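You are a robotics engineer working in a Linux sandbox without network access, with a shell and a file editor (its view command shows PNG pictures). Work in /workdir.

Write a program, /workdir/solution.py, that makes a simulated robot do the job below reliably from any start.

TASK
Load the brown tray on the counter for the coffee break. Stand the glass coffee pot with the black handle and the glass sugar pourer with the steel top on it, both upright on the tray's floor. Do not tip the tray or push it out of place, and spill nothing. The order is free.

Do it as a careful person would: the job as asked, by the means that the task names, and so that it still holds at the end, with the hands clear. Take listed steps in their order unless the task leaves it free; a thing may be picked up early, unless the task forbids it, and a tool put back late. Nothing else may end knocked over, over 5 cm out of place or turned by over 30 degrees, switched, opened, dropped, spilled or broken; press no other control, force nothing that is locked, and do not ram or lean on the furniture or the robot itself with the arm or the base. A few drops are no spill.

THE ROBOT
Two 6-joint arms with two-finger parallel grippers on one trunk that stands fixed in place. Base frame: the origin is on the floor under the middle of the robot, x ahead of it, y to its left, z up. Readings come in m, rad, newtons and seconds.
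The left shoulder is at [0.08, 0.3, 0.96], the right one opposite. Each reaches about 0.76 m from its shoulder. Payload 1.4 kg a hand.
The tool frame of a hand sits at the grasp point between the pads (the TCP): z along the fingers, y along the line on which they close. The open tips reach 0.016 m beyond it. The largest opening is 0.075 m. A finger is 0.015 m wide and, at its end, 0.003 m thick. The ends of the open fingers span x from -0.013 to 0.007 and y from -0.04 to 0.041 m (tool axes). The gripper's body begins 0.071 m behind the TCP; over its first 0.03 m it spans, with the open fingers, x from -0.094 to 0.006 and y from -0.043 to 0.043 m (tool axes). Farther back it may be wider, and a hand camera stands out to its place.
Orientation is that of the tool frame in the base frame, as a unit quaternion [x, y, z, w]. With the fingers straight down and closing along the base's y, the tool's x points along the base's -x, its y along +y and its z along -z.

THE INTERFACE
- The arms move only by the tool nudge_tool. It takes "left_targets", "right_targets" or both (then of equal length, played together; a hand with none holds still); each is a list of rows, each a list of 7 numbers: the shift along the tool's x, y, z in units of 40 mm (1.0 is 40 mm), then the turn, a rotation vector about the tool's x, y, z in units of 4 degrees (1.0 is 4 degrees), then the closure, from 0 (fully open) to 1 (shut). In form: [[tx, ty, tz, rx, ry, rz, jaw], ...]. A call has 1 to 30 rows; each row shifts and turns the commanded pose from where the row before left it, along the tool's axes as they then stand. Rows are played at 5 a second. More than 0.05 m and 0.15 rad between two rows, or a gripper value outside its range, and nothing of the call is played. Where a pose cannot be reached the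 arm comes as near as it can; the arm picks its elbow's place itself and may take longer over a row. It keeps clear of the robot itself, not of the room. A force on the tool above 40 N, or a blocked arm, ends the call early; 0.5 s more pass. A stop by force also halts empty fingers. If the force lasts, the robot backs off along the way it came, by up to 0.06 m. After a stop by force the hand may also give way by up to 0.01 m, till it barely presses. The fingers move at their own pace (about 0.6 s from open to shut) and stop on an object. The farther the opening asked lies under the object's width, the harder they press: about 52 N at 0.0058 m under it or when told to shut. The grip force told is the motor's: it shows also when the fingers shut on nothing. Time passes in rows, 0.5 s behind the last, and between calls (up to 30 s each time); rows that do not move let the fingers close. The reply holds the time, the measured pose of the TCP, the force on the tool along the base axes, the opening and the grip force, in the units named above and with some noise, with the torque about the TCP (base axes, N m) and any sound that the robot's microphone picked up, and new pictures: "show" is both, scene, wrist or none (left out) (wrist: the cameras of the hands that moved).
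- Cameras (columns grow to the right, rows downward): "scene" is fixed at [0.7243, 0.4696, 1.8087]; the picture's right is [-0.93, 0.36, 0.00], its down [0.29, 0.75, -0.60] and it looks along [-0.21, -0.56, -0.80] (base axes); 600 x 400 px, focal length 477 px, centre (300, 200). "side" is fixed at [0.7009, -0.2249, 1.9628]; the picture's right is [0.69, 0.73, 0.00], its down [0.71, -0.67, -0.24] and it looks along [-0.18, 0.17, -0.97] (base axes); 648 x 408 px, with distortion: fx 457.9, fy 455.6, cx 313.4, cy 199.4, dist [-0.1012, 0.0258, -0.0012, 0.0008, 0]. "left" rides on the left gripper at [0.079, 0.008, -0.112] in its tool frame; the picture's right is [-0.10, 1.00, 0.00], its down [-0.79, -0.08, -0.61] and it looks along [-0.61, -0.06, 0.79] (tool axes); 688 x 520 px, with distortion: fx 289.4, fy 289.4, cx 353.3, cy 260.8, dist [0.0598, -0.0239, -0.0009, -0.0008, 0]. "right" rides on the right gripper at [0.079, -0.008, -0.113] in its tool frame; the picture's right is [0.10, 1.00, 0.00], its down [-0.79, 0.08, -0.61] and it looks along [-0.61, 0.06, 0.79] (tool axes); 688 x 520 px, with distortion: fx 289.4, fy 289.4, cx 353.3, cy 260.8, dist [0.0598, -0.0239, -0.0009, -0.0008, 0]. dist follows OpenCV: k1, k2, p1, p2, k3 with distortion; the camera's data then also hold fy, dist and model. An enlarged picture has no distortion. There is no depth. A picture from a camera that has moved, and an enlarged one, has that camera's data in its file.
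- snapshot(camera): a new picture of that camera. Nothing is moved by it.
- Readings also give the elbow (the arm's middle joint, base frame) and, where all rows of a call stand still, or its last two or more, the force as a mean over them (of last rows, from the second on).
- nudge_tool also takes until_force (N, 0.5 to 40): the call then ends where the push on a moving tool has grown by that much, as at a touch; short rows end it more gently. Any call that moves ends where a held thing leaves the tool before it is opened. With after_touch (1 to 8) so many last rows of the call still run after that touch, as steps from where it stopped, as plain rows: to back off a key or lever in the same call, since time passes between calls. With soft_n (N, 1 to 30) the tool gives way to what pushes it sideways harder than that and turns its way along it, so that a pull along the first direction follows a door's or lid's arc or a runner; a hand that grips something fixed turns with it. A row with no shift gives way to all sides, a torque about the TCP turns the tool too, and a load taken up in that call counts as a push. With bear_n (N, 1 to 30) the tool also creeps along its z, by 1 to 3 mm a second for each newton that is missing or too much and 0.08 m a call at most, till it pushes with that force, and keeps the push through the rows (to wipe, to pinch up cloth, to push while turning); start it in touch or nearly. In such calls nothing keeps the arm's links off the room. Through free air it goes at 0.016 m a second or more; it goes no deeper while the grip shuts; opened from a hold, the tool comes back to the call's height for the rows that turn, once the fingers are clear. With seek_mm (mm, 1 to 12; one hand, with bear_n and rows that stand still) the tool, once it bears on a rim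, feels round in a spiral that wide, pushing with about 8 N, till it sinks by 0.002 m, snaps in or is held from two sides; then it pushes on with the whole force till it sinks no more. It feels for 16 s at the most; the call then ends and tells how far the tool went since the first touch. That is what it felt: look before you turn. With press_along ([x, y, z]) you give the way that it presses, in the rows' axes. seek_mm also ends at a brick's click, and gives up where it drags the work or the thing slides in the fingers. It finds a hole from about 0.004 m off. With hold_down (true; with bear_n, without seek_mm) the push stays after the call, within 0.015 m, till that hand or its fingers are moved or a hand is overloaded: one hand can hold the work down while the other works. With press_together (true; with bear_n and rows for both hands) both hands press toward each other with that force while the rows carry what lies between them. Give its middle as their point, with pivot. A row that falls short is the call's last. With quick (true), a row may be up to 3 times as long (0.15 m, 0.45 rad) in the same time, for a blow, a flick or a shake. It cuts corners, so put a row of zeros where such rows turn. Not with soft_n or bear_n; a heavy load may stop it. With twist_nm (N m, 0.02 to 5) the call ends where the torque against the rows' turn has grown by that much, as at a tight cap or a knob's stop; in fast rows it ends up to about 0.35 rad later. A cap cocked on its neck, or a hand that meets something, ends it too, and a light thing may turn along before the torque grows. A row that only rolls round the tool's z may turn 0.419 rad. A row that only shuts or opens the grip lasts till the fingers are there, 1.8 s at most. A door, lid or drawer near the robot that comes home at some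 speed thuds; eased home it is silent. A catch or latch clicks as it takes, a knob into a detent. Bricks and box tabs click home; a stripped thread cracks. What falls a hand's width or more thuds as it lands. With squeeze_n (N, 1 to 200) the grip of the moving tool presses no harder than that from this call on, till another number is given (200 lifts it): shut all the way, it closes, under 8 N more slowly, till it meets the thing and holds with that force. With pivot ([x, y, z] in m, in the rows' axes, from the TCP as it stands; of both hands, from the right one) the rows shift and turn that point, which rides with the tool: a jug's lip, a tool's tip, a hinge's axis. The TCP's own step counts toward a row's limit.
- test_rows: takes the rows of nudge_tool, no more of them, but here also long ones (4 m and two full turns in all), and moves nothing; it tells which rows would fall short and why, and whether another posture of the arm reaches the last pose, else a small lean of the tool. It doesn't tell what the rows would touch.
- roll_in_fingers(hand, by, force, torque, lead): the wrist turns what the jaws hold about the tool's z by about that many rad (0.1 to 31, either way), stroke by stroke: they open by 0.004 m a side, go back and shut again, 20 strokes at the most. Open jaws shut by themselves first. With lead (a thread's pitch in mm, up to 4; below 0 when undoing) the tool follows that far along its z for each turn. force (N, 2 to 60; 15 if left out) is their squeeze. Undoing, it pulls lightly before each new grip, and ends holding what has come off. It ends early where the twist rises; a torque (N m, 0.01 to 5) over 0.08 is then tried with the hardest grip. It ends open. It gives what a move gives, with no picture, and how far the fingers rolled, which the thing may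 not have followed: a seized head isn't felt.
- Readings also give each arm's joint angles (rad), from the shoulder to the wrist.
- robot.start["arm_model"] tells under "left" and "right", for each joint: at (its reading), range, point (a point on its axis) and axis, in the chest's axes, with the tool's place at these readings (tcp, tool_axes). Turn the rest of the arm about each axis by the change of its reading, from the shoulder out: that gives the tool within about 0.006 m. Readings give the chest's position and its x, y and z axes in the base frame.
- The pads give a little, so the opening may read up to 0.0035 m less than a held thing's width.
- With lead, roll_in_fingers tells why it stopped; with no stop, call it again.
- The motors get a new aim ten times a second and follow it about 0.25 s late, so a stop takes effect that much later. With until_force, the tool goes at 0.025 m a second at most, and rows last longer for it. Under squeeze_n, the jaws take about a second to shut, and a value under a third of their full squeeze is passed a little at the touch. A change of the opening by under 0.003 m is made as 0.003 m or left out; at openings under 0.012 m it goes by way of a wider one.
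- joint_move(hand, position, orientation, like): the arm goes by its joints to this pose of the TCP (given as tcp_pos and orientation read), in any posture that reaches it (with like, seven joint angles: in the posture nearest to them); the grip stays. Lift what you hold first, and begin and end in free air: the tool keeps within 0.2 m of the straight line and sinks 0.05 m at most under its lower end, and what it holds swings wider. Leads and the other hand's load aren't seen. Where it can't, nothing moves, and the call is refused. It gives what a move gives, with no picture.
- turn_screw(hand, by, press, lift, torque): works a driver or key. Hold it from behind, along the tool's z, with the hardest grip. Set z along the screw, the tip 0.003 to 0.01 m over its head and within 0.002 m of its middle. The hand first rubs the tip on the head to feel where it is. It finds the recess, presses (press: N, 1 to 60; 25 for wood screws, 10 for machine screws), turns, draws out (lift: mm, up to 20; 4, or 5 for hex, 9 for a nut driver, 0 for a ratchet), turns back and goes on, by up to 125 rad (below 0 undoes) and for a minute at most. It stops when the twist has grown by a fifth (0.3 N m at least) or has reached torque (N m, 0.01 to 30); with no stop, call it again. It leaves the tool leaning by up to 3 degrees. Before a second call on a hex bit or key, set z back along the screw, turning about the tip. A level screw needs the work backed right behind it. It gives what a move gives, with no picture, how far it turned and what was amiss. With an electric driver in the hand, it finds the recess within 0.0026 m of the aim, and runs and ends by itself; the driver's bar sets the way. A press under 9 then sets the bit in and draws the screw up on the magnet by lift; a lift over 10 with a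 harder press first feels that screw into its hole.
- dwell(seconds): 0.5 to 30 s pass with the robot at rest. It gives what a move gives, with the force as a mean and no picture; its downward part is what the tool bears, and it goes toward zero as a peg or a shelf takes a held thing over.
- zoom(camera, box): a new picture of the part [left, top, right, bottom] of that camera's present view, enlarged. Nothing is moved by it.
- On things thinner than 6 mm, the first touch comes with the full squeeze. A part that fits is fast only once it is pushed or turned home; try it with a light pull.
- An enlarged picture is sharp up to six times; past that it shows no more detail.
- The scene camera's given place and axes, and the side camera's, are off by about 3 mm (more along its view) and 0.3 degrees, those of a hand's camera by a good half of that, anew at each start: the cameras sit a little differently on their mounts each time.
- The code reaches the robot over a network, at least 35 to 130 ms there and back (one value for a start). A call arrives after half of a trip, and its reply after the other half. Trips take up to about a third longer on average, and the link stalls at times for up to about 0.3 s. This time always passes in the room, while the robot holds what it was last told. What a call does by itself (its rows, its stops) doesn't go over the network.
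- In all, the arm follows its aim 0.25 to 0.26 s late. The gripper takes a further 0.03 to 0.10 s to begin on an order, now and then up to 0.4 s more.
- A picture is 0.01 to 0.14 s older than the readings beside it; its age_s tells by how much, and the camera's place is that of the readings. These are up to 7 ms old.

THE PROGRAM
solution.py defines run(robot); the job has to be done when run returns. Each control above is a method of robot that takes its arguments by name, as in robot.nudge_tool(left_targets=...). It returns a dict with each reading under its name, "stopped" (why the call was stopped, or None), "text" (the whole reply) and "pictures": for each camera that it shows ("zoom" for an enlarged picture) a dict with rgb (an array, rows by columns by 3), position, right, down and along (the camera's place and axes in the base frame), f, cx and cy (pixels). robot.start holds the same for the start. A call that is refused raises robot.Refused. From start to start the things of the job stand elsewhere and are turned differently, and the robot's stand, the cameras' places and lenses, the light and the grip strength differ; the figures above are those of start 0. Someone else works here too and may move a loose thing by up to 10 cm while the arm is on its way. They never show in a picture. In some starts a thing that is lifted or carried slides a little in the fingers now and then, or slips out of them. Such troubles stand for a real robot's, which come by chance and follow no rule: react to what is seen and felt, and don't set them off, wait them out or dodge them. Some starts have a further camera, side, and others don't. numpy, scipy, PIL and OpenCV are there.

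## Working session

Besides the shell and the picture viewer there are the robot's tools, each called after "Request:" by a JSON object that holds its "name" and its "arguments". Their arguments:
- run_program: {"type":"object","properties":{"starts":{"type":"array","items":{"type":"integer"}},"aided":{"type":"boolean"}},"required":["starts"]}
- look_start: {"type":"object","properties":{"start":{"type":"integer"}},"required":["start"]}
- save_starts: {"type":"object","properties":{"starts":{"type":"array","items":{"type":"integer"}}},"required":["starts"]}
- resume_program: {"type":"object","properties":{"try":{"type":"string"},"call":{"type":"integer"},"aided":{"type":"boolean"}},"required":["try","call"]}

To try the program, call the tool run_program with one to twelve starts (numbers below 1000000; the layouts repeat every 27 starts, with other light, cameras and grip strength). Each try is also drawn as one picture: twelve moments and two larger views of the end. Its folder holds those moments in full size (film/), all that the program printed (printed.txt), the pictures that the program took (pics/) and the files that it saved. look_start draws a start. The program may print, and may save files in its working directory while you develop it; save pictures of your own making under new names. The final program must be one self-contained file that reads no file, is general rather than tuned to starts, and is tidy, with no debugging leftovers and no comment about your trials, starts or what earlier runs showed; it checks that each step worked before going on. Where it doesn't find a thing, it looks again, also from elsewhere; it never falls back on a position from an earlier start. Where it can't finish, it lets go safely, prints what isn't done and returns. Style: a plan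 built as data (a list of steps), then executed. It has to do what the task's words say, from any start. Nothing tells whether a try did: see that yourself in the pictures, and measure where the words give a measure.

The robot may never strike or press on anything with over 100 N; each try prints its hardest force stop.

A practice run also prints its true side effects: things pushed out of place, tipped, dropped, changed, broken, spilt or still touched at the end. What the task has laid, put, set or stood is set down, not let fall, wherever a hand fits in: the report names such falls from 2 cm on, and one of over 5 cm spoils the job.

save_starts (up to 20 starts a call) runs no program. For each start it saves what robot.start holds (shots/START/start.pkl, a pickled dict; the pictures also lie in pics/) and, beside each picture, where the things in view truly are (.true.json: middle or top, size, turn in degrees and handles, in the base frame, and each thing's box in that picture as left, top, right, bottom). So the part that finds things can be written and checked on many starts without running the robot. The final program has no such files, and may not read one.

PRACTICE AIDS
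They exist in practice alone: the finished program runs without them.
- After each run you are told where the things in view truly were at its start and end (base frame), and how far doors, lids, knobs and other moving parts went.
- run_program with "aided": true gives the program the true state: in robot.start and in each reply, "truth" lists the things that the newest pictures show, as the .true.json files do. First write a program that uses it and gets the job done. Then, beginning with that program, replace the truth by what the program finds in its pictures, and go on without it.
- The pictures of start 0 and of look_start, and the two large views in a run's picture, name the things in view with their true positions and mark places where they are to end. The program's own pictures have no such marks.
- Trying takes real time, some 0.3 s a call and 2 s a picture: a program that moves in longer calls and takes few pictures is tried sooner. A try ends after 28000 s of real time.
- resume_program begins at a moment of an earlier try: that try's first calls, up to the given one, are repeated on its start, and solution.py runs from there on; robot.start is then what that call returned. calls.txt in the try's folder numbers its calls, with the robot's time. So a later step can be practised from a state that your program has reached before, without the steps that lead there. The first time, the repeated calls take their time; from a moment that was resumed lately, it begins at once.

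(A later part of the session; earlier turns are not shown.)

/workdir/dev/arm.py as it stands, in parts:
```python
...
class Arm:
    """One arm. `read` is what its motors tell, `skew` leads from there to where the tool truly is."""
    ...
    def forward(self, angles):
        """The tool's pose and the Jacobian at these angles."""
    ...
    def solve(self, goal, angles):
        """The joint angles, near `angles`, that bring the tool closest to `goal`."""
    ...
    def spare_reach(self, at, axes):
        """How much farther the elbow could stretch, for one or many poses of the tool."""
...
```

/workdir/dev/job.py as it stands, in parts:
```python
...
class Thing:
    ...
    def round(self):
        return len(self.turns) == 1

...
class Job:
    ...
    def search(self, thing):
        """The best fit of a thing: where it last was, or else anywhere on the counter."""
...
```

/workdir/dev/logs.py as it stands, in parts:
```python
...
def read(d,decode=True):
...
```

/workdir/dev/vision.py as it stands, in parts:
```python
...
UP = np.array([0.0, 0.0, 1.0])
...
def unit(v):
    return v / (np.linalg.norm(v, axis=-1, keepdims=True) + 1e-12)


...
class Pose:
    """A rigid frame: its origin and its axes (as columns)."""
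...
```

View /workdir/runs/015_start4/film.png

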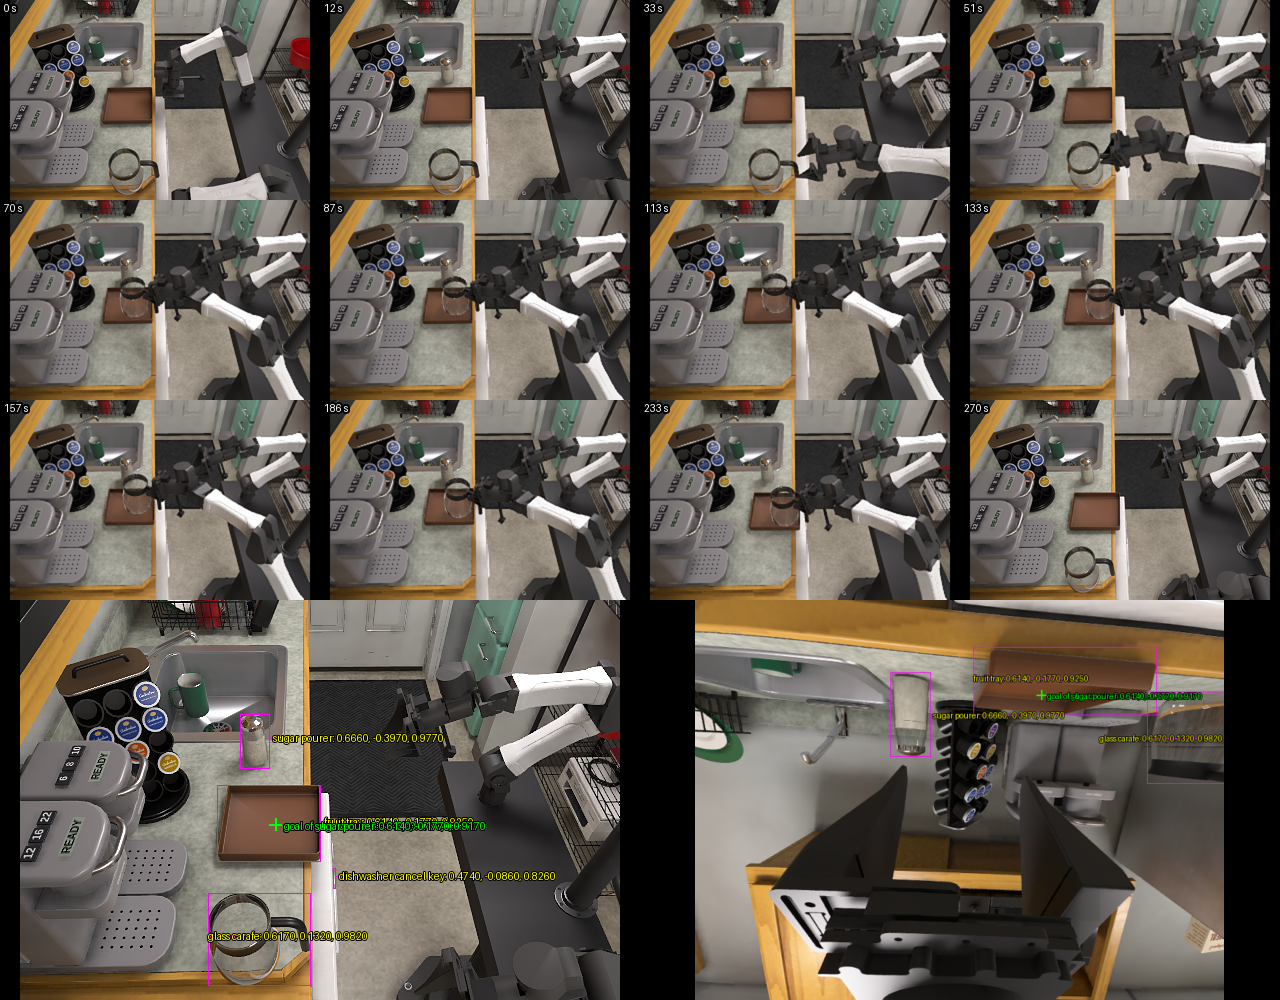

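```bash
cd /workdir/dev && cat logs.py; cat > blk.py <<'E'
import pickle,sys,glob,numpy as np
from scipy.spatial.transform import Rotation as R
np.set_printoptions(precision=1,suppress=True,linewidth=200)
def load(p):
    f=open(p+'/log.pkl','rb'); L=[]
    while True:
        try: L.append(pickle.load(f))
        except EOFError: return L
if __name__=='__main__':
    L=load(sys.argv[1]); a,b=int(sys.argv[2]),int(sys.argv[3])
    for i in range(a,b):
        tag,name,kw,r=L[i]
        if name in('zoom','snapshot'): continue
        print(i,tag,name,'t',r['time'],r.get('stopped'))
        s='left'
        if name=='nudge_tool':
            rows=np.array(kw[s+'_targets']); print(np.c_[rows[:,:3]*40,rows[:,3:6]*4])
        else: print(kw)
        print('  pos',np.array(r[s+'_tcp_pos'])*1e3,'F',r[s+'_contact_force'],'M',r[s+'_moment'],'q',np.degrees(r[s+'_joint angles']))
        if r.get('stopped'): print(r['text'][:1500])
E
python3 blk.py ../runs/015_start4 51 68
```

```text
import pickle, cv2
def read(d,decode=True):
    out=[]
    with open(d+'/log.pkl','rb') as f:
        while True:
            try: e=pickle.load(f)
            except EOFError: break
            if decode:
                for p in e[3]['pictures'].values(): p['rgb']=cv2.imdecode(p['rgb'],1)
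            out.append(e)
    return out
def truth(r,name):
    for o in r.get('truth',[]):
        if o['name']==name: return o
52 carry coffee pot nudge_tool t 77.9 None
[[-0.7 -5.6  1.2 -0.1 -0.  -0.3]
 [-1.  -7.9  1.7 -0.1 -0.  -0.4]
 [-0.7 -5.6  1.2 -0.1 -0.  -0.3]]
  pos [ 541.  -172.  1091.1] F [-4.4, 5.4, -4.4] M [0.04, 0.12, -0.11] q [ 49.3  45.1   0.   49.9   7.8 111.7   6.8]
53 carry coffee pot nudge_tool t 78.8 None
[[ 6.9  1.8  1.2 -0.4  0.4  0.1]]
  pos [ 541.5 -171.6 1089.9] F [1.9, -1.3, -1.2] M [0.12, 0.19, -0.06] q [ 49.3  45.2   0.   50.    7.6 112.    7.1]
61 set_down coffee pot nudge_tool t 87.4 None
[[ 0.5 -1.3 -0.4 -0.  -0.5 -0.1]
 [ 0.7 -1.9 -0.7 -0.  -0.8 -0.1]
 [ 0.7 -1.9 -0.7 -0.  -0.8 -0.1]
 [ 0.4 -1.3 -0.5 -0.  -0.5 -0.1]]
  pos [ 539.1 -177.3 1065.7] F [4.6, -5.2, -2.7] M [0.09, 0.26, -0.02] q [ 50.1  45.5   0.   55.2   2.  113.4   6.7]
62 set_down coffee pot nudge_tool t 89.2 stopped in row 3 (left hand): the arm was blocked; the commanded pose is now the measured one
[[-4.  -0.2 -0.2  0.1 -0.5 -0.3]
 [-5.7 -0.3 -0.3  0.2 -0.7 -0.4]
 [-4.  -0.2 -0.1  0.1 -0.5 -0.3]]
  pos [ 536.5 -175.3 1050.3] F [-1.0, 1.3, -0.6] M [0.03, 0.12, -0.02] q [ 50.1  45.8   0.   55.6   4.2 113.    6.9]
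time: 89.2
left_tcp_pos: [0.5365, -0.1753, 1.0503]
left_orientation: [0.175, 0.77, -0.143, 0.596]
left_contact_force: [-1.0, 1.3, -0.6]
left_moment: [0.03, 0.12, -0.02]
left_width: 0.0162
left_finger_force: 55.5
left_joint angles: [0.874, 0.799, 0.0, 0.97, 0.073, 1.972, 0.12]
left_elbow: [0.1939, 0.1389, 1.1442]
right_tcp_pos: [0.3489, -0.301, 1.0398]
right_orientation: [0.001, 0.843, 0.001, 0.538]
right_contact_force: [-0.2, 0.8, 0.0]
right_moment: [-0.01, 0.01, 0.0]
right_width: 0.0749
right_finger_force: 0.0
right_joint angles: [-0.007, -0.756, 0.0, 2.452, 0.311, 1.564, 0.0]
right_elbow: [-0.1011, -0.2989, 1.152]
left joints allow a turn about the tool's z of: [2.094, -1.92]
chest position: [0.0001, -0.0, 0.96]
chest axes: [[1.0, 0.0, 0.0], [0.0, 1.0, 0.0], [0.0, 0.0, 1.0]]
stops so far: 1
stopped in row 3 (left hand): the arm was blocked; the commanded pose is now the measured one
63 lift coffee pot joint_move t 90.0 None
{'hand': 'left', 'position': [0.5405953199089918, -0.17759871386367188, 1.1057827142097354], 'like': [0.8737538034297485, 0.7990927088349713, 0.0, 0.9717318055243667, 0.07278058151376143, 1.9717016571543051, 0.12077539842744235], 'orientation': [0.1417916066148888, 0.7318702496531737, -0.17608128366282913, 0.642850262121608]}
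  pos [ 537.1 -175.  1052.1] F [-3.0, 2.7, -6.2] M [-0.01, 0.04, 0.01] q [ 50.   45.7   0.   55.6   4.1 113.1   7. ]
64 lift coffee pot nudge_tool t 91.9 None
[[-4.5  0.1 -0.3 -0.1 -0.1 -0.1]
 [-5.3  0.2 -2.7  0.1 -0.7 -0.3]
 [-6.4  0.2 -3.9  0.2 -1.1 -0.3]
 [-6.5  0.1 -3.8  0.2 -1.1 -0.3]
 [-5.3  0.1 -2.9  0.1 -0.9 -0.3]
 [-4.   0.  -2.2  0.1 -0.7 -0.2]]
  pos [ 531.4 -169.5 1077.5] F [5.8, -5.3, -2.5] M [0.08, 0.18, -0.01] q [ 50.1  41.4   0.   60.6  -0.6 113.2   6.8]
66 lift coffee pot nudge_tool t 93.8 None
[[ 0.6  1.4  0.3  0.3 -0.3 -0.1]
 [ 0.6  1.4  0.3  0.3 -0.3 -0.1]]
  pos [ 531.3 -167.9 1075.3] F [8.6, -10.7, -1.5] M [0.19, 0.21, 0.08] q [ 49.9  40.5   0.   63.3  -3.1 112.4   6.6]
67 carry coffee pot nudge_tool t 94.9 None
[[ 1.  -3.3  6.1 -0.3  0.3  0.1]
 [ 1.  -3.3  6.1 -0.3  0.3  0.1]]
  pos [ 536.9 -176.1 1096.2] F [-9.3, 11.8, -7.7] M [-0.07, 0.05, -0.05] q [ 50.1  43.1   0.   55.8   0.  113.    6.6]
```

```bash
cd /workdir/dev && cat > blk2.py <<'E'
import pickle,sys,glob,re,numpy as np
from scipy.spatial.transform import Rotation as R
from blk import load
np.set_printoptions(precision=1,suppress=True,linewidth=200)
out=[]
for d in sorted(glob.glob('../runs/01[2-9]_*')+glob.glob('../runs/02*')):
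    try: L=load(d)
    except Exception as e: continue
    if 'resume' in d: continue
    aim={}; read={}; sync={}
    for i,(tag,name,kw,r) in enumerate(L):
        for s in('left','right'):
            if s+'_tcp_pos' not in r: continue
            p=np.array(r[s+'_tcp_pos']); o=R.from_quat(r[s+'_orientation'])
            if i==0: aim[s]=(p,o); sync[s]=True
            if name=='joint_move' and kw['hand']==s: aim[s]=(np.array(kw['position']),R.from_quat(kw['orientation'])); sync[s]=True
            if name=='nudge_tool' and s+'_targets' in kw:
                rows=np.array(kw[s+'_targets']); a,b=aim[s]; a0,b0=a,b; st=r.get('stopped')
                m=re.search(r'row (\d+)',st or ''); n=int(m.group(1)) if m else len(rows)
                for row in rows[:n]:
                    a=a+b.apply(row[:3]*.04); b=b*R.from_rotvec(np.radians(row[3:6]*4))
                p0,o0=read[s]
                l0=np.linalg.norm(a0-p0)*1e3; l1=np.linalg.norm(a-(p0 if st else p))*1e3
                if (max(l0,l1)>44 or st) and sync[s]:
                    out.append((bool(st and 'block' in st),'%s #%d %s n=%d/%d lag0 %.0f/%.1f lag_end %.0f/%.1f lag_if_still %.0f cmd %s %.1f moved %s %s'%(d[8:],i,tag,n,len(rows),l0,np.degrees((b0*o0.inv()).magnitude()),np.linalg.norm(a-p)*1e3,np.degrees((b*o.inv()).magnitude()),np.linalg.norm(a-p0)*1e3,(a-a0)*1e3,np.degrees((b*b0.inv()).magnitude()),(p-p0)*1e3,(st or '')[30:50])))
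                aim[s]=(a,b)
                if st: aim[s]=(p,o); sync[s]=False
            read[s]=(p,o)
for b,t in out:
    if b: print(t)
print()
ok=[t for b,t in out if not b]
print(len(ok))
ok.sort(key=lambda t:-float(re.search(r'lag_end (\d+)',t).group(1)))
for t in ok[:45]: print(t)
E
python3 blk2.py
```

```text
015_start4 #62 set_down coffee pot n=3/3 lag0 59/9.3 lag_end 88/14.2 lag_if_still 73 cmd [ 0.2  0.6 13.6] 2.0 moved [ -2.6   2.  -15.4] the arm was blocked;
015_start4 #77 set_down coffee pot n=3/3 lag0 60/8.9 lag_end 89/14.0 lag_if_still 74 cmd [-0.6  0.4 14.8] 1.7 moved [ -3.9   4.  -14.1] the arm was blocked;
015_start4 #92 set_down coffee pot n=3/3 lag0 66/10.1 lag_end 92/14.8 lag_if_still 78 cmd [-3.3 -1.2 12.8] 1.8 moved [ -5.6   2.3 -13.5] the arm was blocked;
015_start4 #96 lift coffee pot n=2/2 lag0 59/9.4 lag_end 84/13.5 lag_if_still 57 cmd [-1.2 -0.3 -2.2] 1.2 moved [ -5.5   3.5 -26.3] the arm was blocked;
015_start4 #112 set_down coffee pot n=4/4 lag0 65/10.2 lag_end 92/15.1 lag_if_still 81 cmd [ 0.4  3.9 16. ] 2.1 moved [ -4.7   6.  -10.7] the arm was blocked;
015_start4 #127 set_down coffee pot n=3/3 lag0 62/9.4 lag_end 89/14.4 lag_if_still 76 cmd [ 0.1  3.2 13.6] 1.8 moved [ -4.7   4.6 -13.1] the arm was blocked;
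015_start4 #141 set_down coffee pot n=3/3 lag0 44/7.5 lag_end 78/13.0 lag_if_still 44 cmd [ 4.7 10.9 -1.1] 1.8 moved [  1.7   8.7 -34.9] the arm was blocked;
015_start4 #156 set_down coffee pot n=1/1 lag0 44/7.9 lag_end 71/13.3 lag_if_still 45 cmd [-2.4 -2.5  1.1] 0.4 moved [ -6.7   1.9 -25. ] the arm was blocked;
015_start4 #172 set_down coffee pot n=5/5 lag0 46/7.6 lag_end 52/9.8 lag_if_still 23 cmd [ -0.5  -2.7 -24.1] 0.4 moved [ -3.    0.1 -29.4] the arm was blocked;
015_start4 #174 lift coffee pot n=7/7 lag0 59/9.3 lag_end 96/15.3 lag_if_still 101 cmd [-5.6  6.7 41.5] 2.6 moved [-7.1  5.3  5.1] the arm was blocked;
015_start4 #179 lift coffee pot n=2/2 lag0 60/9.2 lag_end 84/13.7 lag_if_still 53 cmd [-1.6  0.7 -6.3] 1.1 moved [ -6.    5.7 -30. ] the arm was blocked;
015_start4 #181 lift coffee pot n=7/7 lag0 55/8.7 lag_end 83/14.5 lag_if_still 84 cmd [-10.8  10.2  28.8] 5.4 moved [-13.3  12.    0.4] the arm was blocked;

172
015_start4 #91 set_down coffee pot n=3/3 lag0 39/7.1 lag_end 66/10.1 lag_if_still 47 cmd [ 6.5 13.2  6. ] 2.2 moved [  8.2   8.6 -20.8] 
015_start0 #53 lift coffee pot n=19/19 lag0 11/1.3 lag_end 65/9.2 lag_if_still 122 cmd [ -2.7  -0.5 110.8] 10.0 moved [-2.2 -0.3 56.9] 
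015_start4 #111 set_down coffee pot n=4/4 lag0 45/7.4 lag_end 65/10.2 lag_if_still 47 cmd [-16.   -2.9   1. ] 1.3 moved [-11.   -4.1 -19.7] 
015_start4 #66 lift coffee pot n=2/2 lag0 61/9.2 lag_end 62/9.2 lag_if_still 60 cmd [ 1.6  2.1 -1.5] 0.9 moved [-0.1  1.6 -2.2] 
015_start4 #79 lift coffee pot n=6/6 lag0 55/8.6 lag_end 62/9.3 lag_if_still 87 cmd [-10.    9.1  31.7] 4.8 moved [-7.5  6.8 25.2] 
015_start4 #126 set_down coffee pot n=4/4 lag0 42/7.4 lag_end 62/9.4 lag_if_still 37 cmd [-6.5  1.3 -4.6] 3.4 moved [ -2.4  -1.2 -25.2] 
015_start7 #98 carry sugar pourer n=2/2 lag0 60/9.4 lag_end 62/9.6 lag_if_still 77 cmd [-0.9  1.5 16.9] 2.7 moved [ 2.7  1.1 15.1] 
015_start4 #64 lift coffee pot n=6/6 lag0 54/8.6 lag_end 61/9.2 lag_if_still 87 cmd [-10.2   8.8  32.9] 4.8 moved [-5.7  5.5 25.4] 
015_start0 #123 set_down sugar pourer n=2/2 lag0 52/8.7 lag_end 60/9.5 lag_if_still 62 cmd [ 1.7 -0.7  9.8] 1.4 moved [ 1.6 -0.3  2.4] 
015_start4 #76 set_down coffee pot n=2/2 lag0 37/6.6 lag_end 60/8.9 lag_if_still 45 cmd [0.2 7.2 7.6] 0.7 moved [  0.9   3.5 -15.3] 
015_start4 #98 lift coffee pot n=7/7 lag0 54/8.6 lag_end 60/9.4 lag_if_still 83 cmd [-11.3   9.4  28.8] 5.3 moved [-8.1  7.5 23.4] 
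015_start4 #114 lift coffee pot n=6/6 lag0 56/8.5 lag_end 60/9.5 lag_if_still 88 cmd [-10.4  10.1  31.1] 5.2 moved [-6.8  6.8 27.4] 
015_start4 #129 lift coffee pot n=6/6 lag0 56/8.5 lag_end 60/9.2 lag_if_still 88 cmd [-10.2   9.   31.4] 4.9 moved [-6.7  6.6 27.6] 
015_start4 #176 lift coffee pot n=7/7 lag0 59/9.2 lag_end 60/9.6 lag_if_still 88 cmd [-11.6  10.   29.4] 5.6 moved [-7.3  6.2 28. ] 
015_start4 #178 lift coffee pot n=1/1 lag0 60/9.6 lag_end 60/9.2 lag_if_still 58 cmd [ 1.   2.1 -2. ] 0.7 moved [-0.2  0.7 -1.7] 
015_start7 #97 carry sugar pourer n=6/6 lag0 34/5.5 lag_end 60/9.4 lag_if_still 80 cmd [ 6.  -4.8 47.2] 6.8 moved [ 4.6  0.1 19.5] 
015_start4 #61 set_down coffee pot n=4/4 lag0 36/6.9 lag_end 59/9.3 lag_if_still 35 cmd [-5.  -4.9 -1.4] 2.7 moved [ -2.4  -5.7 -24.2] 
015_start4 #94 lift coffee pot n=6/6 lag0 56/8.6 lag_end 59/9.4 lag_if_still 87 cmd [-10.1   9.   31.4] 4.8 moved [-5.7  6.1 27.6] 
015_start4 #143 lift coffee pot n=7/7 lag0 57/8.8 lag_end 59/9.4 lag_if_still 91 cmd [-10.8  10.2  33.6] 5.2 moved [-6.7  6.3 30.7] 
015_start4 #158 lift coffee pot n=7/7 lag0 52/8.4 lag_end 59/9.3 lag_if_still 83 cmd [-10.6  10.4  30.4] 5.5 moved [-7.2  6.7 23.2] 
015_start4 #160 lift coffee pot n=1/1 lag0 59/9.3 lag_end 59/9.5 lag_if_still 58 cmd [ 0.3  1.5 -1.5] 0.7 moved [-0.7  1.2 -1.6] 
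015_start0 #104 lift sugar pourer n=19/19 lag0 4/0.4 lag_end 58/8.9 lag_if_still 107 cmd [  7.8   1.  110.8] 8.9 moved [-0.9  1.8 49. ] 
015_start4 #145 lift coffee pot n=2/2 lag0 59/9.4 lag_end 58/8.7 lag_if_still 57 cmd [-1.1  0.4 -2.9] 0.9 moved [-0.5  0.2 -1.2] 
015_start25 #59 set_down coffee pot n=2/2 lag0 55/8.7 lag_end 57/8.9 lag_if_still 61 cmd [0.1 0.1 5.9] 0.4 moved [0.7 1.7 4.7] 
015_start4 #81 lift coffee pot n=1/1 lag0 62/9.3 lag_end 57/9.1 lag_if_still 59 cmd [ 1.8 -1.  -3. ] 0.6 moved [-0.3  0.9  2. ] 
015_start4 #100 lift coffee pot n=1/1 lag0 60/9.4 lag_end 57/9.1 lag_if_still 58 cmd [ 2.2 -1.  -2.2] 0.6 moved [0.6 0.7 0.4] 
015_start7 #83 lift sugar pourer n=18/18 lag0 3/0.3 lag_end 57/8.7 lag_if_still 104 cmd [  6.4   3.  103.5] 8.2 moved [-0.1 -0.3 47.3] 
015_start7 #106 set_down sugar pourer n=3/3 lag0 62/9.6 lag_end 57/9.4 lag_if_still 57 cmd [ 2.8 -6.  -4.6] 2.6 moved [ 2.  -4.1  0.2] 
015_start10 #54 lift coffee pot n=18/18 lag0 1/0.2 lag_end 56/8.9 lag_if_still 106 cmd [  5.3  -1.9 106. ] 9.8 moved [-1.2 -0.4 50. ] 
015_start4 #131 lift coffee pot n=2/2 lag0 60/9.2 lag_end 56/8.7 lag_if_still 57 cmd [ 1.6 -1.5 -2.7] 1.1 moved [-0.5  0.3  1.2] 
015_start4 #183 lift coffee pot n=7/7 lag0 54/8.8 lag_end 56/9.4 lag_if_still 80 cmd [-9.1 11.5 25.4] 5.5 moved [-6.   9.2 23.6] 
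014_start5 #226 (0.07, 0.106, 80) n=18/18 lag0 3/0.4 lag_end 55/9.1 lag_if_still 90 cmd [10.9 -3.8 90.8] 9.3 moved [-0.7 -0.2 35.7] 
015_start1 #87 carry sugar pourer n=8/8 lag0 43/7.6 lag_end 55/9.2 lag_if_still 81 cmd [-42.   60.3   3.4] 6.6 moved [-39.5  56.9  -9.4] 
015_start1 #89 carry sugar pourer n=8/8 lag0 55/9.2 lag_end 55/9.3 lag_if_still 92 cmd [-40.   58.4   6.4] 6.3 moved [-39.8  59.2   6.5] 
015_start25 #58 set_down coffee pot n=2/2 lag0 50/8.3 lag_end 55/8.7 lag_if_still 55 cmd [0.3 1.2 4.8] 1.1 moved [-0.4  0.6 -0.5] 
015_start25 #118 carry sugar pourer n=8/8 lag0 43/7.9 lag_end 55/9.0 lag_if_still 81 cmd [-46.2  50.5   8.3] 8.1 moved [-42.   47.2  -4.8] 
015_start7 #33 lift coffee pot n=18/18 lag0 4/0.5 lag_end 55/8.9 lag_if_still 111 cmd [  3.1  -2.9 107.8] 10.0 moved [-0.4 -1.1 56.2] 
014_start5 #40 (0.068, 0.112, 78) n=17/17 lag0 7/0.5 lag_end 54/8.9 lag_if_still 93 cmd [ 7.7 -3.5 85.4] 9.0 moved [-0.2  0.5 38.8] 
015_start0 #106 lift sugar pourer n=2/2 lag0 58/8.9 lag_end 54/8.5 lag_if_still 54 cmd [ 2.7 -2.1 -4.7] 0.5 moved [ 0.3 -1.2  0.8] 
015_start25 #120 carry sugar pourer n=7/7 lag0 55/9.0 lag_end 54/8.9 lag_if_still 84 cmd [-43.1  47.3  -0.7] 7.7 moved [-43.5  46.6   0.3] 
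014_start5 #19 (0.068, 0.112, 72) n=16/16 lag0 7/0.6 lag_end 53/8.7 lag_if_still 90 cmd [ 9.5 -2.1 83.4] 8.5 moved [-0.6  0.5 37.9] 
014_start5 #64 (0.068, 0.106, 72) n=17/17 lag0 8/1.1 lag_end 53/8.8 lag_if_still 93 cmd [ 9.3 -2.8 84.8] 8.5 moved [ 0.2  0.  40.4] 
015_start1 #91 carry sugar pourer n=8/8 lag0 55/9.3 lag_end 53/9.0 lag_if_still 85 cmd [-37.7  57.8  -0.9] 5.6 moved [-38.6  56.4   1.1] 
015_start25 #31 lift coffee pot n=18/18 lag0 3/0.5 lag_end 53/8.8 lag_if_still 104 cmd [  1.1  -3.4 105.4] 10.1 moved [-1.7 -2.  50.9] 
012_start5 #36 carry coffee pot n=8/8 lag0 40/7.7 lag_end 52/9.1 lag_if_still 89 cmd [  6.4 -65.9  14.3] 11.2 moved [  7.9 -63.2   2.5] 
```

```bash
cd /workdir/dev && cat > blk3.py <<'E'
import pickle,sys,glob,re,numpy as np,types
from scipy.spatial.transform import Rotation as R
from blk import load
exec(open('vision.py').read()+open('arm.py').read())
np.set_printoptions(precision=1,suppress=True,linewidth=200)
out=[]
for d in sorted(glob.glob('../runs/0[01][0-9]_*')+glob.glob('../runs/02*')):
    try: L=load(d)
    except Exception as e: continue
    rob=types.SimpleNamespace(start=L[0][3])
    try: A={s:Arm(rob,s) for s in('left','right')}
    except Exception as e: print(d,e); continue
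    aim={}; read={}; sync={}; q={}
    for i,(tag,name,kw,r) in enumerate(L):
        for s in('left','right'):
            if s+'_tcp_pos' not in r: continue
            p=np.array(r[s+'_tcp_pos']); o=R.from_quat(r[s+'_orientation']); arm=A[s]
            qq=np.array(r[s+'_joint angles'])[arm.used]
            if i==0: aim[s]=(p,o); sync[s]=True
            if name=='joint_move' and kw['hand']==s: aim[s]=(np.array(kw['position']),R.from_quat(kw['orientation'])); sync[s]=True
            if name=='nudge_tool' and s+'_targets' in kw:
                rows=np.array(kw[s+'_targets']); a,b=aim[s]; a0,b0=a,b; st=r.get('stopped')
                m=re.search(r'row (\d+)',st or ''); n=int(m.group(1)) if m else len(rows)
                for row in rows[:n]:
                    a=a+b.apply(row[:3]*.04); b=b*R.from_rotvec(np.radians(row[3:6]*4))
                p0,o0=read[s]
                l0=np.linalg.norm(a0-p0)*1e3; l1=np.linalg.norm(a-(p0 if st else p))*1e3
                if (max(l0,l1)>40 or st) and sync[s]:
                    qa0=arm.solve(Pose(a0,b0.as_matrix()),q[s]); qa=arm.solve(Pose(a,b.as_matrix()),qa0)
                    sp=arm.spare_reach(a,b.as_matrix())*1e3
                    out.append((bool(st and 'block' in st),np.abs(qa-qq).max(),'%s #%d %s n=%d/%d dt %.1f lag %.0f>%.0f spare %.0f  qlag0 %s dq_cmd %s dq %s'%(d[8:],i,tag[:8],n,len(rows),r['time']-tprev,l0,np.linalg.norm(a-p)*1e3,sp,np.degrees(qa0-q[s])[1:4],np.degrees(qa-qa0)[1:4],np.degrees(qq-q[s])[1:4])+(' SHORT' if 'short' in r['text'] else '')))
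                aim[s]=(a,b)
                if st: aim[s]=(p,o); sync[s]=False
            read[s]=(p,o); q[s]=qq
        tprev=r['time'] if 'time' in r else tprev
for b,m,t in out:
    if b: print(t)
print()
ok=[(m,t) for b,m,t in out if not b]
print(len(ok))
ok.sort(key=lambda t:-t[0])
for m,t in ok[:30]: print('%.1f'%np.degrees(m),t)
E
python3 blk3.py
```

```text
008_start7 #25 0.072 0. n=2/2 dt 2.4 lag 55>85 spare 155  qlag0 [-2.  -2.4 -4.4] dq_cmd [-0.4 -0.7 -0.4] dq [ 0.4 -0.5  5.3]
015_start4 #62 set_down n=3/3 dt 1.8 lag 59>88 spare 32  qlag0 [-2.9 -0.2 -6.3] dq_cmd [-0.5 -0.6 -0.8] dq [0.3 0.4 2.2]
015_start4 #77 set_down n=3/3 dt 1.7 lag 60>89 spare 35  qlag0 [-2.8 -0.9 -5.3] dq_cmd [-0.4 -1.1 -0.2] dq [0.  0.2 3.3]
015_start4 #92 set_down n=3/3 dt 1.7 lag 66>92 spare 42  qlag0 [-3.1 -0.6 -6.5] dq_cmd [-0.8 -0.  -0.9] dq [-0.2  0.9  2.3]
015_start4 #96 lift cof n=2/2 dt 2.6 lag 59>84 spare 51  qlag0 [-3.  -0.3 -6. ] dq_cmd [ 0.2 -0.8  1.7] dq [0.6 0.5 4.2]
015_start4 #112 set_down n=4/4 dt 1.9 lag 65>92 spare 48  qlag0 [-3.4 -0.2 -6.5] dq_cmd [-1.2  0.3 -1.4] dq [-0.9  1.7  2. ]
015_start4 #127 set_down n=3/3 dt 1.8 lag 62>89 spare 46  qlag0 [-3.2 -0.5 -5.7] dq_cmd [-0.8 -0.3 -0.6] dq [-0.2  0.6  3. ]
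015_start4 #141 set_down n=3/3 dt 9.5 lag 44>78 spare 49  qlag0 [-0.9 -2.  -4.5] dq_cmd [-2.3  5.7 -5.4] dq [ 0.2  4.5 -0.9]
015_start4 #156 set_down n=1/1 dt 1.4 lag 44>71 spare 49  qlag0 [-1.4 -0.8 -5.7] dq_cmd [ 0.  -0.2  0.1] dq [0.6 0.4 4.2]
015_start4 #172 set_down n=5/5 dt 2.1 lag 46>52 spare 51  qlag0 [-0.7 -2.6 -4.2] dq_cmd [ 0.1  5.7 -6.2] dq [ 0.3  4.4 -2.8]
015_start4 #174 lift cof n=7/7 dt 2.5 lag 59>96 spare 45  qlag0 [-2.1 -2.  -5.1] dq_cmd [-2.7 -2.6  2.7] dq [-1.  -2.5  7. ]
015_start4 #179 lift cof n=2/2 dt 1.5 lag 60>84 spare 64  qlag0 [-2.7 -1.  -5.5] dq_cmd [-0.1  0.6  0.7] dq [0.4 1.5 3.8]
015_start4 #181 lift cof n=7/7 dt 2.5 lag 55>83 spare 79  qlag0 [-2.2 -1.6 -4.9] dq_cmd [-5.1  6.1 -6.4] dq [-4.2  6.1 -1.5]

290
6.5 012_start5 #36 carry co n=8/8 dt 3.1 lag 40>52 spare 116  qlag0 [-1.  -0.7 -6.3] dq_cmd [ 5.9 -5.5 -6.5] dq [ 5.8 -4.4 -6.3]
6.5 015_start4 #91 set_down n=3/3 dt 8.7 lag 39>66 spare 42  qlag0 [-0.7 -1.6 -4.7] dq_cmd [-2.6  5.  -4.8] dq [-0.2  4.1 -3. ]
6.5 012_start5 #49 set_down n=1/1 dt 0.8 lag 42>48 spare 85  qlag0 [-0.9 -0.8 -6.2] dq_cmd [-0.1 -0.3 -0.2] dq [0.1 0.  0.1]
6.5 015_start4 #111 set_down n=4/4 dt 9.1 lag 45>65 spare 48  qlag0 [-1.  -1.8 -4.7] dq_cmd [-2.9  5.4 -3.4] dq [-0.5  3.8 -1.6]
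6.3 015_start4 #61 set_down n=4/4 dt 8.6 lag 36>59 spare 33  qlag0 [-1.3 -0.2 -5.2] dq_cmd [-1.3  5.1 -6.7] dq [ 0.3  5.2 -5.6]
6.3 012_start5 #34 carry co n=1/1 dt 0.8 lag 45>40 spare 132  qlag0 [-0.9 -1.5 -6. ] dq_cmd [ 0.2  0.8 -0.3] dq [ 0.3  0.  -0.1]
6.2 015_start4 #114 lift cof n=6/6 dt 1.8 lag 56>60 spare 61  qlag0 [-2.4 -1.4 -4.7] dq_cmd [-5.2  6.  -6. ] dq [-4.5  4.7 -4.5]
6.2 012_start5 #48 set_down n=6/6 dt 7.7 lag 42>42 spare 86  qlag0 [-0.9 -1.  -5.7] dq_cmd [ 2.1  2.9 -4.8] dq [ 2.   2.7 -4.3]
6.2 015_start1 #50 set_down n=1/1 dt 0.8 lag 38>41 spare 78  qlag0 [-0.9 -0.5 -6.1] dq_cmd [-0.1 -0.1 -0.2] dq [ 0.   0.  -0.1]
6.1 012_start5 #32 lift cof n=8/8 dt 3.3 lag 51>47 spare 149  qlag0 [-2.3 -1.7 -4.5] dq_cmd [ -1.    7.3 -12.8] dq [ -1.1   6.1 -11.2]
6.1 015_start4 #176 lift cof n=7/7 dt 2.0 lag 59>60 spare 60  qlag0 [-2.1 -2.  -5.1] dq_cmd [-5.8  7.7 -7.6] dq [-5.1  6.3 -6.6]
6.1 015_start0 #61 carry co n=7/7 dt 2.9 lag 43>47 spare 57  qlag0 [-1.  -1.6 -4.9] dq_cmd [ 1.7 -0.7 -5. ] dq [ 1.4 -0.4 -3.8]
6.1 015_start1 #49 set_down n=5/5 dt 1.5 lag 41>38 spare 78  qlag0 [-1.3 -0.8 -5.3] dq_cmd [ 0.5  4.7 -5.3] dq [ 0.1  4.5 -4.6]
6.0 012_start5 #33 carry co n=8/8 dt 2.2 lag 47>45 spare 129  qlag0 [-2.3 -0.5 -6.1] dq_cmd [ 5.1 -6.3 -1. ] dq [ 3.7 -5.3 -1.1]
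6.0 015_start7 #36 lift cof n=2/2 dt 1.0 lag 46>45 spare 173  qlag0 [-1.8 -1.1 -5.2] dq_cmd [ 0.2  0.4 -1.2] dq [ 0.1  0.1 -0.4]
6.0 015_start4 #94 lift cof n=6/6 dt 1.8 lag 56>59 spare 53  qlag0 [-2.3 -1.3 -5.1] dq_cmd [-5.1  5.6 -5.5] dq [-4.4  4.6 -4.5]
6.0 015_start0 #62 carry co n=1/1 dt 0.9 lag 47>49 spare 57  qlag0 [-0.7 -1.9 -6.1] dq_cmd [-0.1 -0.1 -0.1] dq [ 0.2 -0.3 -0.2]
6.0 015_start10 #59 carry co n=1/1 dt 0.8 lag 41>37 spare 103  qlag0 [-0.9 -1.6 -5. ] dq_cmd [ 0.3  1.  -1. ] dq [0.3 0.1 0. ]
5.9 015_start4 #160 lift cof n=1/1 dt 1.9 lag 59>59 spare 66  qlag0 [-2.8 -0.9 -5.6] dq_cmd [-0.5  1.6 -1.8] dq [-0.5  1.6 -1.5]
5.9 015_start1 #37 carry co n=9/9 dt 3.6 lag 44>47 spare 100  qlag0 [-0.9 -1.8 -4.8] dq_cmd [ 6.  -5.9 -2.9] dq [ 5.9 -6.  -1.8]
5.9 015_start7 #106 set_down n=3/3 dt 9.3 lag 62>57 spare 64  qlag0 [-3.  -1.5 -5.1] dq_cmd [-1.9  6.1 -6.8] dq [-1.9  5.2 -5.9]
5.9 015_start1 #89 carry su n=8/8 dt 4.3 lag 55>55 spare 73  qlag0 [-3.2 -0.  -5.9] dq_cmd [-8.5 12.5 -5.1] dq [-8.5 12.7 -5.1]
5.9 015_start25 #117 lift sug n=1/1 dt 0.8 lag 41>43 spare 28  qlag0 [-1.6 -0.2 -5.8] dq_cmd [-0.1 -0.  -0.1] dq [0. 0. 0.]
5.9 015_start1 #87 carry su n=8/8 dt 2.2 lag 43>55 spare 47  qlag0 [-1.6 -0.7 -5.4] dq_cmd [-13.3  22.   -9. ] dq [-11.7  21.3  -8.5]
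5.9 015_start0 #75 set_down n=5/5 dt 1.6 lag 42>42 spare 51  qlag0 [-1.1 -1.1 -5. ] dq_cmd [ 0.2  5.3 -5.4] dq [ 0.4  4.6 -4.6]
5.9 015_start4 #64 lift cof n=6/6 dt 1.9 lag 54>61 spare 42  qlag0 [-2.1 -1.3 -5. ] dq_cmd [-5.4  6.  -5.5] dq [-4.3  5.  -4.7]
5.8 015_start25 #116 lift sug n=1/1 dt 0.7 lag 40>41 spare 28  qlag0 [-1.6 -0.2 -5.8] dq_cmd [-0.1 -0.  -0.1] dq [0. 0. 0.]
5.8 015_start25 #60 set_down n=5/5 dt 1.6 lag 57>49 spare 54  qlag0 [-2.2 -2.3 -4.4] dq_cmd [-0.5  6.9 -7. ] dq [-0.4  5.1 -5.6]
5.8 015_start7 #107 set_down n=5/5 dt 1.6 lag 57>49 spare 76  qlag0 [-3.  -0.6 -5.9] dq_cmd [ 0.5  5.3 -5.7] dq [-0.2  5.1 -5.9]
5.8 015_start4 #98 lift cof n=7/7 dt 2.0 lag 54>60 spare 66  qlag0 [-2.2 -1.4 -5. ] dq_cmd [-5.3  6.8 -6.9] dq [-5.   6.6 -6.2]
```

```bash
cd /workdir/dev && python3 blk.py ../runs/015_start4 93 97 | grep -v '^right\|^chest\|^left_\|^time\|^stop\|^left j'; python3 blk.py ../runs/015_start4 147 157 | grep -v '^right\|^chest\|^left_\|^time\|^stop\|^left j';  python3 blk.py ../runs/015_start4 171 182 | grep -v '^right\|^chest\|^left_\|^time\|^stop\|^left j'; python3 -c "
from blk import *
L=load('../runs/015_start4'); m=L[0][3]['arm_model']['left']
for k in m: print(k,np.round(m[k],3).tolist())
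print(L[61][3]['text'][-600:])
"
```

```text
93 lift coffee pot joint_move t 124.1 None
{'hand': 'left', 'position': [0.5433756829248835, -0.16156044082132826, 1.1075363043131274], 'like': [0.8467141920631297, 0.7379005204449302, 0.0, 1.0825141747968081, 0.015005865667151608, 1.9365121261128595, 0.10748105335344238], 'orientation': [0.14945135048421235, 0.7272064923222538, -0.17838863086870982, 0.6457650561462707]}
  pos [ 539.3 -158.9 1052.1] F [1.3, -0.4, -4.9] M [0.07, 0.09, 0.01] q [ 48.5  42.2   0.   61.9   0.8 111.1   6.1]
94 lift coffee pot nudge_tool t 125.9 None
[[-4.3 -0.3 -0.9 -0.  -0.2 -0. ]
 [-5.3  0.  -2.1  0.  -0.6 -0.2]
 [-6.1  0.5 -3.8  0.1 -1.1 -0.3]
 [-6.2  0.4 -3.7  0.1 -1.1 -0.3]
 [-5.   0.3 -2.9  0.1 -0.9 -0.3]
 [-3.8  0.2 -2.1  0.1 -0.7 -0.2]]
  pos [ 533.6 -152.8 1079.7] F [5.8, -7.4, -1.5] M [0.09, 0.17, -0.03] q [ 48.6  37.9   0.   66.5  -3.7 111.2   5.9]
96 lift coffee pot nudge_tool t 128.5 stopped in row 2 (left hand): the arm was blocked; the commanded pose is now the measured one
[[ 1.2 -0.3 -0.4 -0.2  0.5  0.3]
 [ 1.2 -0.3 -0.4 -0.2  0.5  0.3]]
  pos [ 528.1 -149.3 1053.4] F [0.3, -0.8, -0.2] M [-0.05, -0.01, -0.01] q [ 48.7  38.5   0.   67.    0.5 110.9   5.9]
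147 carry coffee pot nudge_tool t 190.6 None
[[ 6.1 -0.6  0.1 -0.1  0.7  0.2]
 [ 8.6 -1.   0.2 -0.1  1.   0.3]
 [ 6.1 -0.7  0.3 -0.1  0.7  0.2]]
  pos [ 533.2 -152.2 1075.4] F [-7.5, 9.2, -6.7] M [0.01, 0.02, -0.06] q [ 48.9  38.8   0.   64.3  -0.3 112.2   5.4]
155 set_down coffee pot nudge_tool t 199.6 None
[[-1.7  0.5  0.4  0.1 -0.5 -0.2]
 [-2.4  0.7  0.7  0.1 -0.7 -0.2]
 [-1.7  0.5  0.5  0.1 -0.5 -0.2]]
  pos [ 536.3 -151.9 1077.2] F [4.3, -4.7, -0.7] M [0.18, 0.22, 0.03] q [ 48.6  38.8   0.   65.   -2.4 112.    5.2]
156 set_down coffee pot nudge_tool t 201.0 stopped in row 1 (left hand): the arm was blocked; the commanded pose is now the measured one
[[-0.8 -3.3 -1.1 -0.  -0.1 -0.4]]
  pos [ 529.6 -150.  1052.2] F [-0.1, 0.0, -0.3] M [0.06, 0.06, 0.01] q [ 48.9  39.4   0.   65.4   1.8 111.8   5.3]
171 set_down coffee pot nudge_tool t 217.9 None
[[-1.1  1.8  4.2 -0.1  0.4 -0.1]
 [-1.2  1.8  4.2 -0.1  0.4 -0.1]]
  pos [ 541.8 -152.5 1075.4] F [-10.1, 11.2, -7.9] M [-0.02, 0.05, 0.04] q [ 48.2  40.3   0.   62.2  -0.2 111.4   5.2]
172 set_down coffee pot nudge_tool t 220.0 stopped in row 5 (left hand): the arm was blocked; the commanded pose is now the measured one
[[ 3.7 -0.2  0.4  0.  -0.1 -0. ]
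 [ 5.2 -0.2  0.6  0.  -0.1 -0. ]
 [ 6.2 -0.3  0.6  0.  -0.1 -0. ]
 [ 5.2 -0.2  0.5  0.  -0.1 -0. ]
 [ 3.7 -0.2  0.4  0.  -0.1 -0. ]]
  pos [ 538.8 -152.4 1046. ] F [-1.7, 0.9, 0.6] M [0.08, 0.15, -0.02] q [ 48.3  40.6   0.   66.6  -3.  111.4   5.3]
173 lift coffee pot joint_move t 220.9 None
{'hand': 'left', 'position': [0.5430650966023004, -0.15628239102694486, 1.1081537095776883], 'like': [0.8437692719931489, 0.7082007604716268, 0.0, 1.1646744644671618, -0.05505032881307128, 1.9440788019664705, 0.09306586801030041], 'orientation': [0.14397505908556626, 0.7187590434091136, -0.17541499434238284, 0.6571804924362754]}
  pos [ 538.4 -152.8 1049.2] F [1.2, -0.9, -4.1] M [0.03, 0.11, -0.04] q [ 48.5  40.5   0.   66.5  -3.2 111.7   5.2]
174 lift coffee pot nudge_tool t 223.4 stopped in row 7 (left hand): the arm was blocked; the commanded pose is now the measured one
[[-4.4 -0.4 -0.8 -0.  -0.2 -0. ]
 [-5.6 -0.4 -1.  -0.  -0.3 -0.1]
 [-6.9  0.4 -2.   0.1 -0.4 -0.2]
 [-7.5  0.4 -2.1  0.1 -0.5 -0.2]
 [-6.9  0.3 -1.9  0.1 -0.4 -0.2]
 [-5.5  0.2 -1.5  0.1 -0.3 -0.2]
 [-4.3  0.2 -1.1  0.1 -0.3 -0.1]]
  pos [ 531.3 -147.5 1054.3] F [0.0, 0.2, -2.4] M [-0.03, 0.11, -0.03] q [ 48.5  39.5   0.   64.    3.8 111.3   5.5]
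175 lift coffee pot joint_move t 224.3 None
{'hand': 'left', 'position': [0.5360251453547433, -0.1516252095906766, 1.1145071850720312], 'like': [0.8459331885261352, 0.6889911398141523, 0.0, 1.1181781902625614, 0.06515612153992201, 1.9387211537036106, 0.09569266096926858], 'orientation': [0.15606620457717107, 0.7345909820865963, -0.16558278968591178, 0.6392196559757511]}
  pos [ 531.7 -147.  1056.1] F [-2.7, 3.2, -5.7] M [0.07, 0.17, 0.01] q [ 48.5  39.5   0.   63.9   3.8 111.3   5.4]
176 lift coffee pot nudge_tool t 226.3 None
[[-4.1  0.3 -0.7 -0.1 -0.2  0. ]
 [-4.3  0.4 -1.8 -0.  -0.5 -0.1]
 [-4.2  0.4 -3.5  0.1 -1.  -0.4]
 [-4.7  0.4 -3.7  0.2 -1.1 -0.4]
 [-4.4  0.3 -3.3  0.1 -1.  -0.4]
 [-3.5  0.2 -2.6  0.1 -0.8 -0.3]
 [-2.8  0.2 -2.   0.1 -0.6 -0.2]]
  pos [ 524.4 -140.8 1084.1] F [5.9, -5.8, -1.8] M [0.09, 0.18, -0.07] q [ 48.7  34.4   0.   70.2  -2.8 111.6   5.3]
178 lift coffee pot nudge_tool t 228.3 None
[[ 1.8  2.4 -0.   0.3 -0.4  0.6]]
  pos [ 524.2 -140.1 1082.4] F [7.8, -8.5, -0.5] M [0.15, 0.24, 0.02] q [ 48.6  33.9   0.   72.   -4.9 111.3   4.7]
179 lift coffee pot nudge_tool t 229.8 stopped in row 2 (left hand): the arm was blocked; the commanded pose is now the measured one
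[[ 3.1  0.2 -0.8 -0.1  0.5  0.1]
 [ 3.2  0.1 -0.7 -0.1  0.5  0.1]]
  pos [ 518.2 -134.4 1052.4] F [0.1, 0.1, -0.2] M [-0.02, 0.04, 0.0] q [ 48.6  34.3   0.   73.5  -1.1 111.1   4.8]
180 lift coffee pot joint_move t 230.7 None
{'hand': 'left', 'position': [0.5225258104000793, -0.13805609215118098, 1.1100233853158108], 'like': [0.8484288088498793, 0.598286247851189, 0.0, 1.2835367194791145, -0.02173381651387549, 1.9382658246337252, 0.0829188899552166], 'orientation': [0.1607317430329584, 0.7313149318482426, -0.1642140851058744, 0.6421662646777919]}
  pos [ 518.8 -134.4 1055.4] F [-1.0, 0.7, -4.6] M [0.07, 0.11, 0.0] q [ 48.6  34.2   0.   73.4  -1.4 111.1   4.7]
181 lift coffee pot nudge_tool t 233.2 stopped in row 7 (left hand): the arm was blocked; the commanded pose is now the measured one
[[-4.1  0.1 -0.6 -0.  -0.2 -0.1]
 [-5.1  0.1 -0.7 -0.  -0.3 -0.1]
 [-4.1  0.7 -3.5  0.1 -1.  -0.3]
 [-4.4  0.7 -3.9  0.1 -1.1 -0.4]
 [-4.1  0.6 -3.5  0.1 -1.  -0.4]
 [-3.3  0.5 -2.7  0.1 -0.8 -0.3]
 [-2.6  0.4 -2.1  0.1 -0.6 -0.2]]
  pos [ 505.5 -122.4 1055.8] F [-0.7, 0.0, -1.7] M [-0.01, 0.07, -0.03] q [ 48.7  30.    0.   79.5  -2.9 110.9   4.6]
at [0.005, 0.467, 0.0, 1.628, 1.041, 1.577, -0.004]
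range [[-2.583, 3.019], [-1.536, 2.059], [0.0, 0.0], [0.035, 3.054], [-1.536, 1.536], [0.035, 3.107], [-2.059, 2.059]]
point [[0.06, 0.3, -0.041], [0.08, 0.3, 0.0], [0.08, 0.3, 0.0], [0.199, 0.299, 0.236], [0.441, 0.298, 0.165], [0.481, 0.298, 0.092], [0.442, 0.298, 0.056]]
axis [[0.0, 0.0, -1.0], [0.005, 1.0, 0.0], [0.0, 0.0, 0.0], [0.005, 1.0, 0.0], [0.005, 1.0, 0.0], [1.0, -0.005, 0.006], [-0.006, -0.006, 1.0]]Traceback (most recent call last):
  File "<string>", line 4, in <module>
    for k in m: print(k,np.round(m[k],3).tolist())
                        ~~~~~~~~^^^^^^^^
    return _wrapfunc(a, 'round', decimals=decimals, out=out)
    return _wrapit(obj, method, *args, **kwds)
    result = getattr(arr, method)(*args, **kwds)
numpy._core._exceptions._UFuncOutputCastingError: Cannot cast ufunc 'multiply' output from dtype('float64') to dtype('bool') with casting rule 'same_kind'
```

```bash
cd /workdir/dev && cat > fr2.py <<'E'
import pickle,sys,glob,re,numpy as np,types
from scipy.spatial.transform import Rotation as R
from blk import load
exec(open('vision.py').read()+open('arm.py').read())
D=[]
for d in sorted(glob.glob('../runs/01[25-9]_*')+glob.glob('../runs/02*')):
    L=load(d)
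    rob=types.SimpleNamespace(start=L[0][3])
    A={s:Arm(rob,s) for s in('left','right')}
    aim={}; sync={}; q={}; qc={}
    for i,(tag,name,kw,r) in enumerate(L):
        for s in('left','right'):
            if s+'_tcp_pos' not in r: continue
            p=np.array(r[s+'_tcp_pos']); o=R.from_quat(r[s+'_orientation']); arm=A[s]
            qq=arm.solve(Pose(p,o.as_matrix()),np.array(r[s+'_joint angles'])[arm.used])
            if i==0: aim[s]=(p,o); sync[s]=True; qc[s]=qq
            if name=='joint_move' and kw['hand']==s: sync[s]=False
            if name=='nudge_tool' and s+'_targets' in kw:
                rows=np.array(kw[s+'_targets']); a,b=aim[s]; st=r.get('stopped')
                path=[]
                for row in rows:
                    a=a+b.apply(row[:3]*.04); b=b*R.from_rotvec(np.radians(row[3:6]*4)); path.append((a,b))
                aim[s]=(a,b)
                if st: sync[s]=False
                if sync[s]:
                    qa=arm.solve(Pose(a,b.as_matrix()),qq)
                    k=max(len(path)-4,0); qb=arm.solve(Pose(path[k][0],path[k][1].as_matrix()),qa) if len(path)>3 else qc[s]
                    tool,J=arm.forward(qq)
                    w=r[s+'_width']; held=0 if w>0.07 else (1 if w<0.03 else 2)
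                    air=held and np.linalg.norm(a-p)>0.025
                    if not held or air:
                        c=np.array([0,0,0.]) 
                        if held==1: c=tool.at+0.065*unit(tool.axes[:,2]*[1,1,0])
                        else: c=tool.at
                        lev=J.T@np.r_[UP,np.cross(c-tool.at,UP)]
                        lev0=J.T@np.r_[UP,np.cross(-0.11*tool.axes[:,2],UP)]
                        D.append(dict(run=d[8:],s=s,i=i,tag=tag,held=held,q=qq,lag=qa-qq,dq=qq-q[s],late=qa-qb,dcmd=qa-qc[s],lev=lev,lev0=lev0,n=len(rows),F=r[s+'_contact_force']))
                    qc[s]=qa
            q[s]=qq
pickle.dump(D,open('fr2.pkl','wb')); print(len(D))
E
python3 fr2.py; cat > fr3.py <<'E'
import pickle,numpy as np
import cv2
D=pickle.load(open('fr2.pkl','rb'))
img=np.full((900,1500,3),255,np.uint8)
for j in range(6):
    ox,oy=(j%3)*500,(j//3)*450
    cv2.rectangle(img,(ox,oy),(ox+499,oy+449),(0,0,0))
    X=lambda v:int(ox+250+np.sign(v)*np.log1p(abs(v)*2)*50); Y=lambda v:int(oy+150-v*40)
    for v in range(-7,4): cv2.line(img,(ox,Y(v)),(ox+499,Y(v)),(220,220,220) if v else (0,0,0)); cv2.putText(img,str(v),(ox+2,Y(v)),0,.4,(0,0,0))
    for v in(-10,-3,-1,0,1,3,10): cv2.line(img,(X(v),oy),(X(v),oy+449),(220,220,220)); cv2.putText(img,str(v),(X(v),oy+440),0,.4,(0,0,0))
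    for d in D:
        cv2.circle(img,(X(np.degrees(d['dq'][j])),Y(np.degrees(d['lag'][j]))),2,[(0,150,0),(0,0,255),(255,0,0)][d['held']],-1)
cv2.imwrite('../view/fr.png',img)
E
python3 fr3.py
```

```text
298
```

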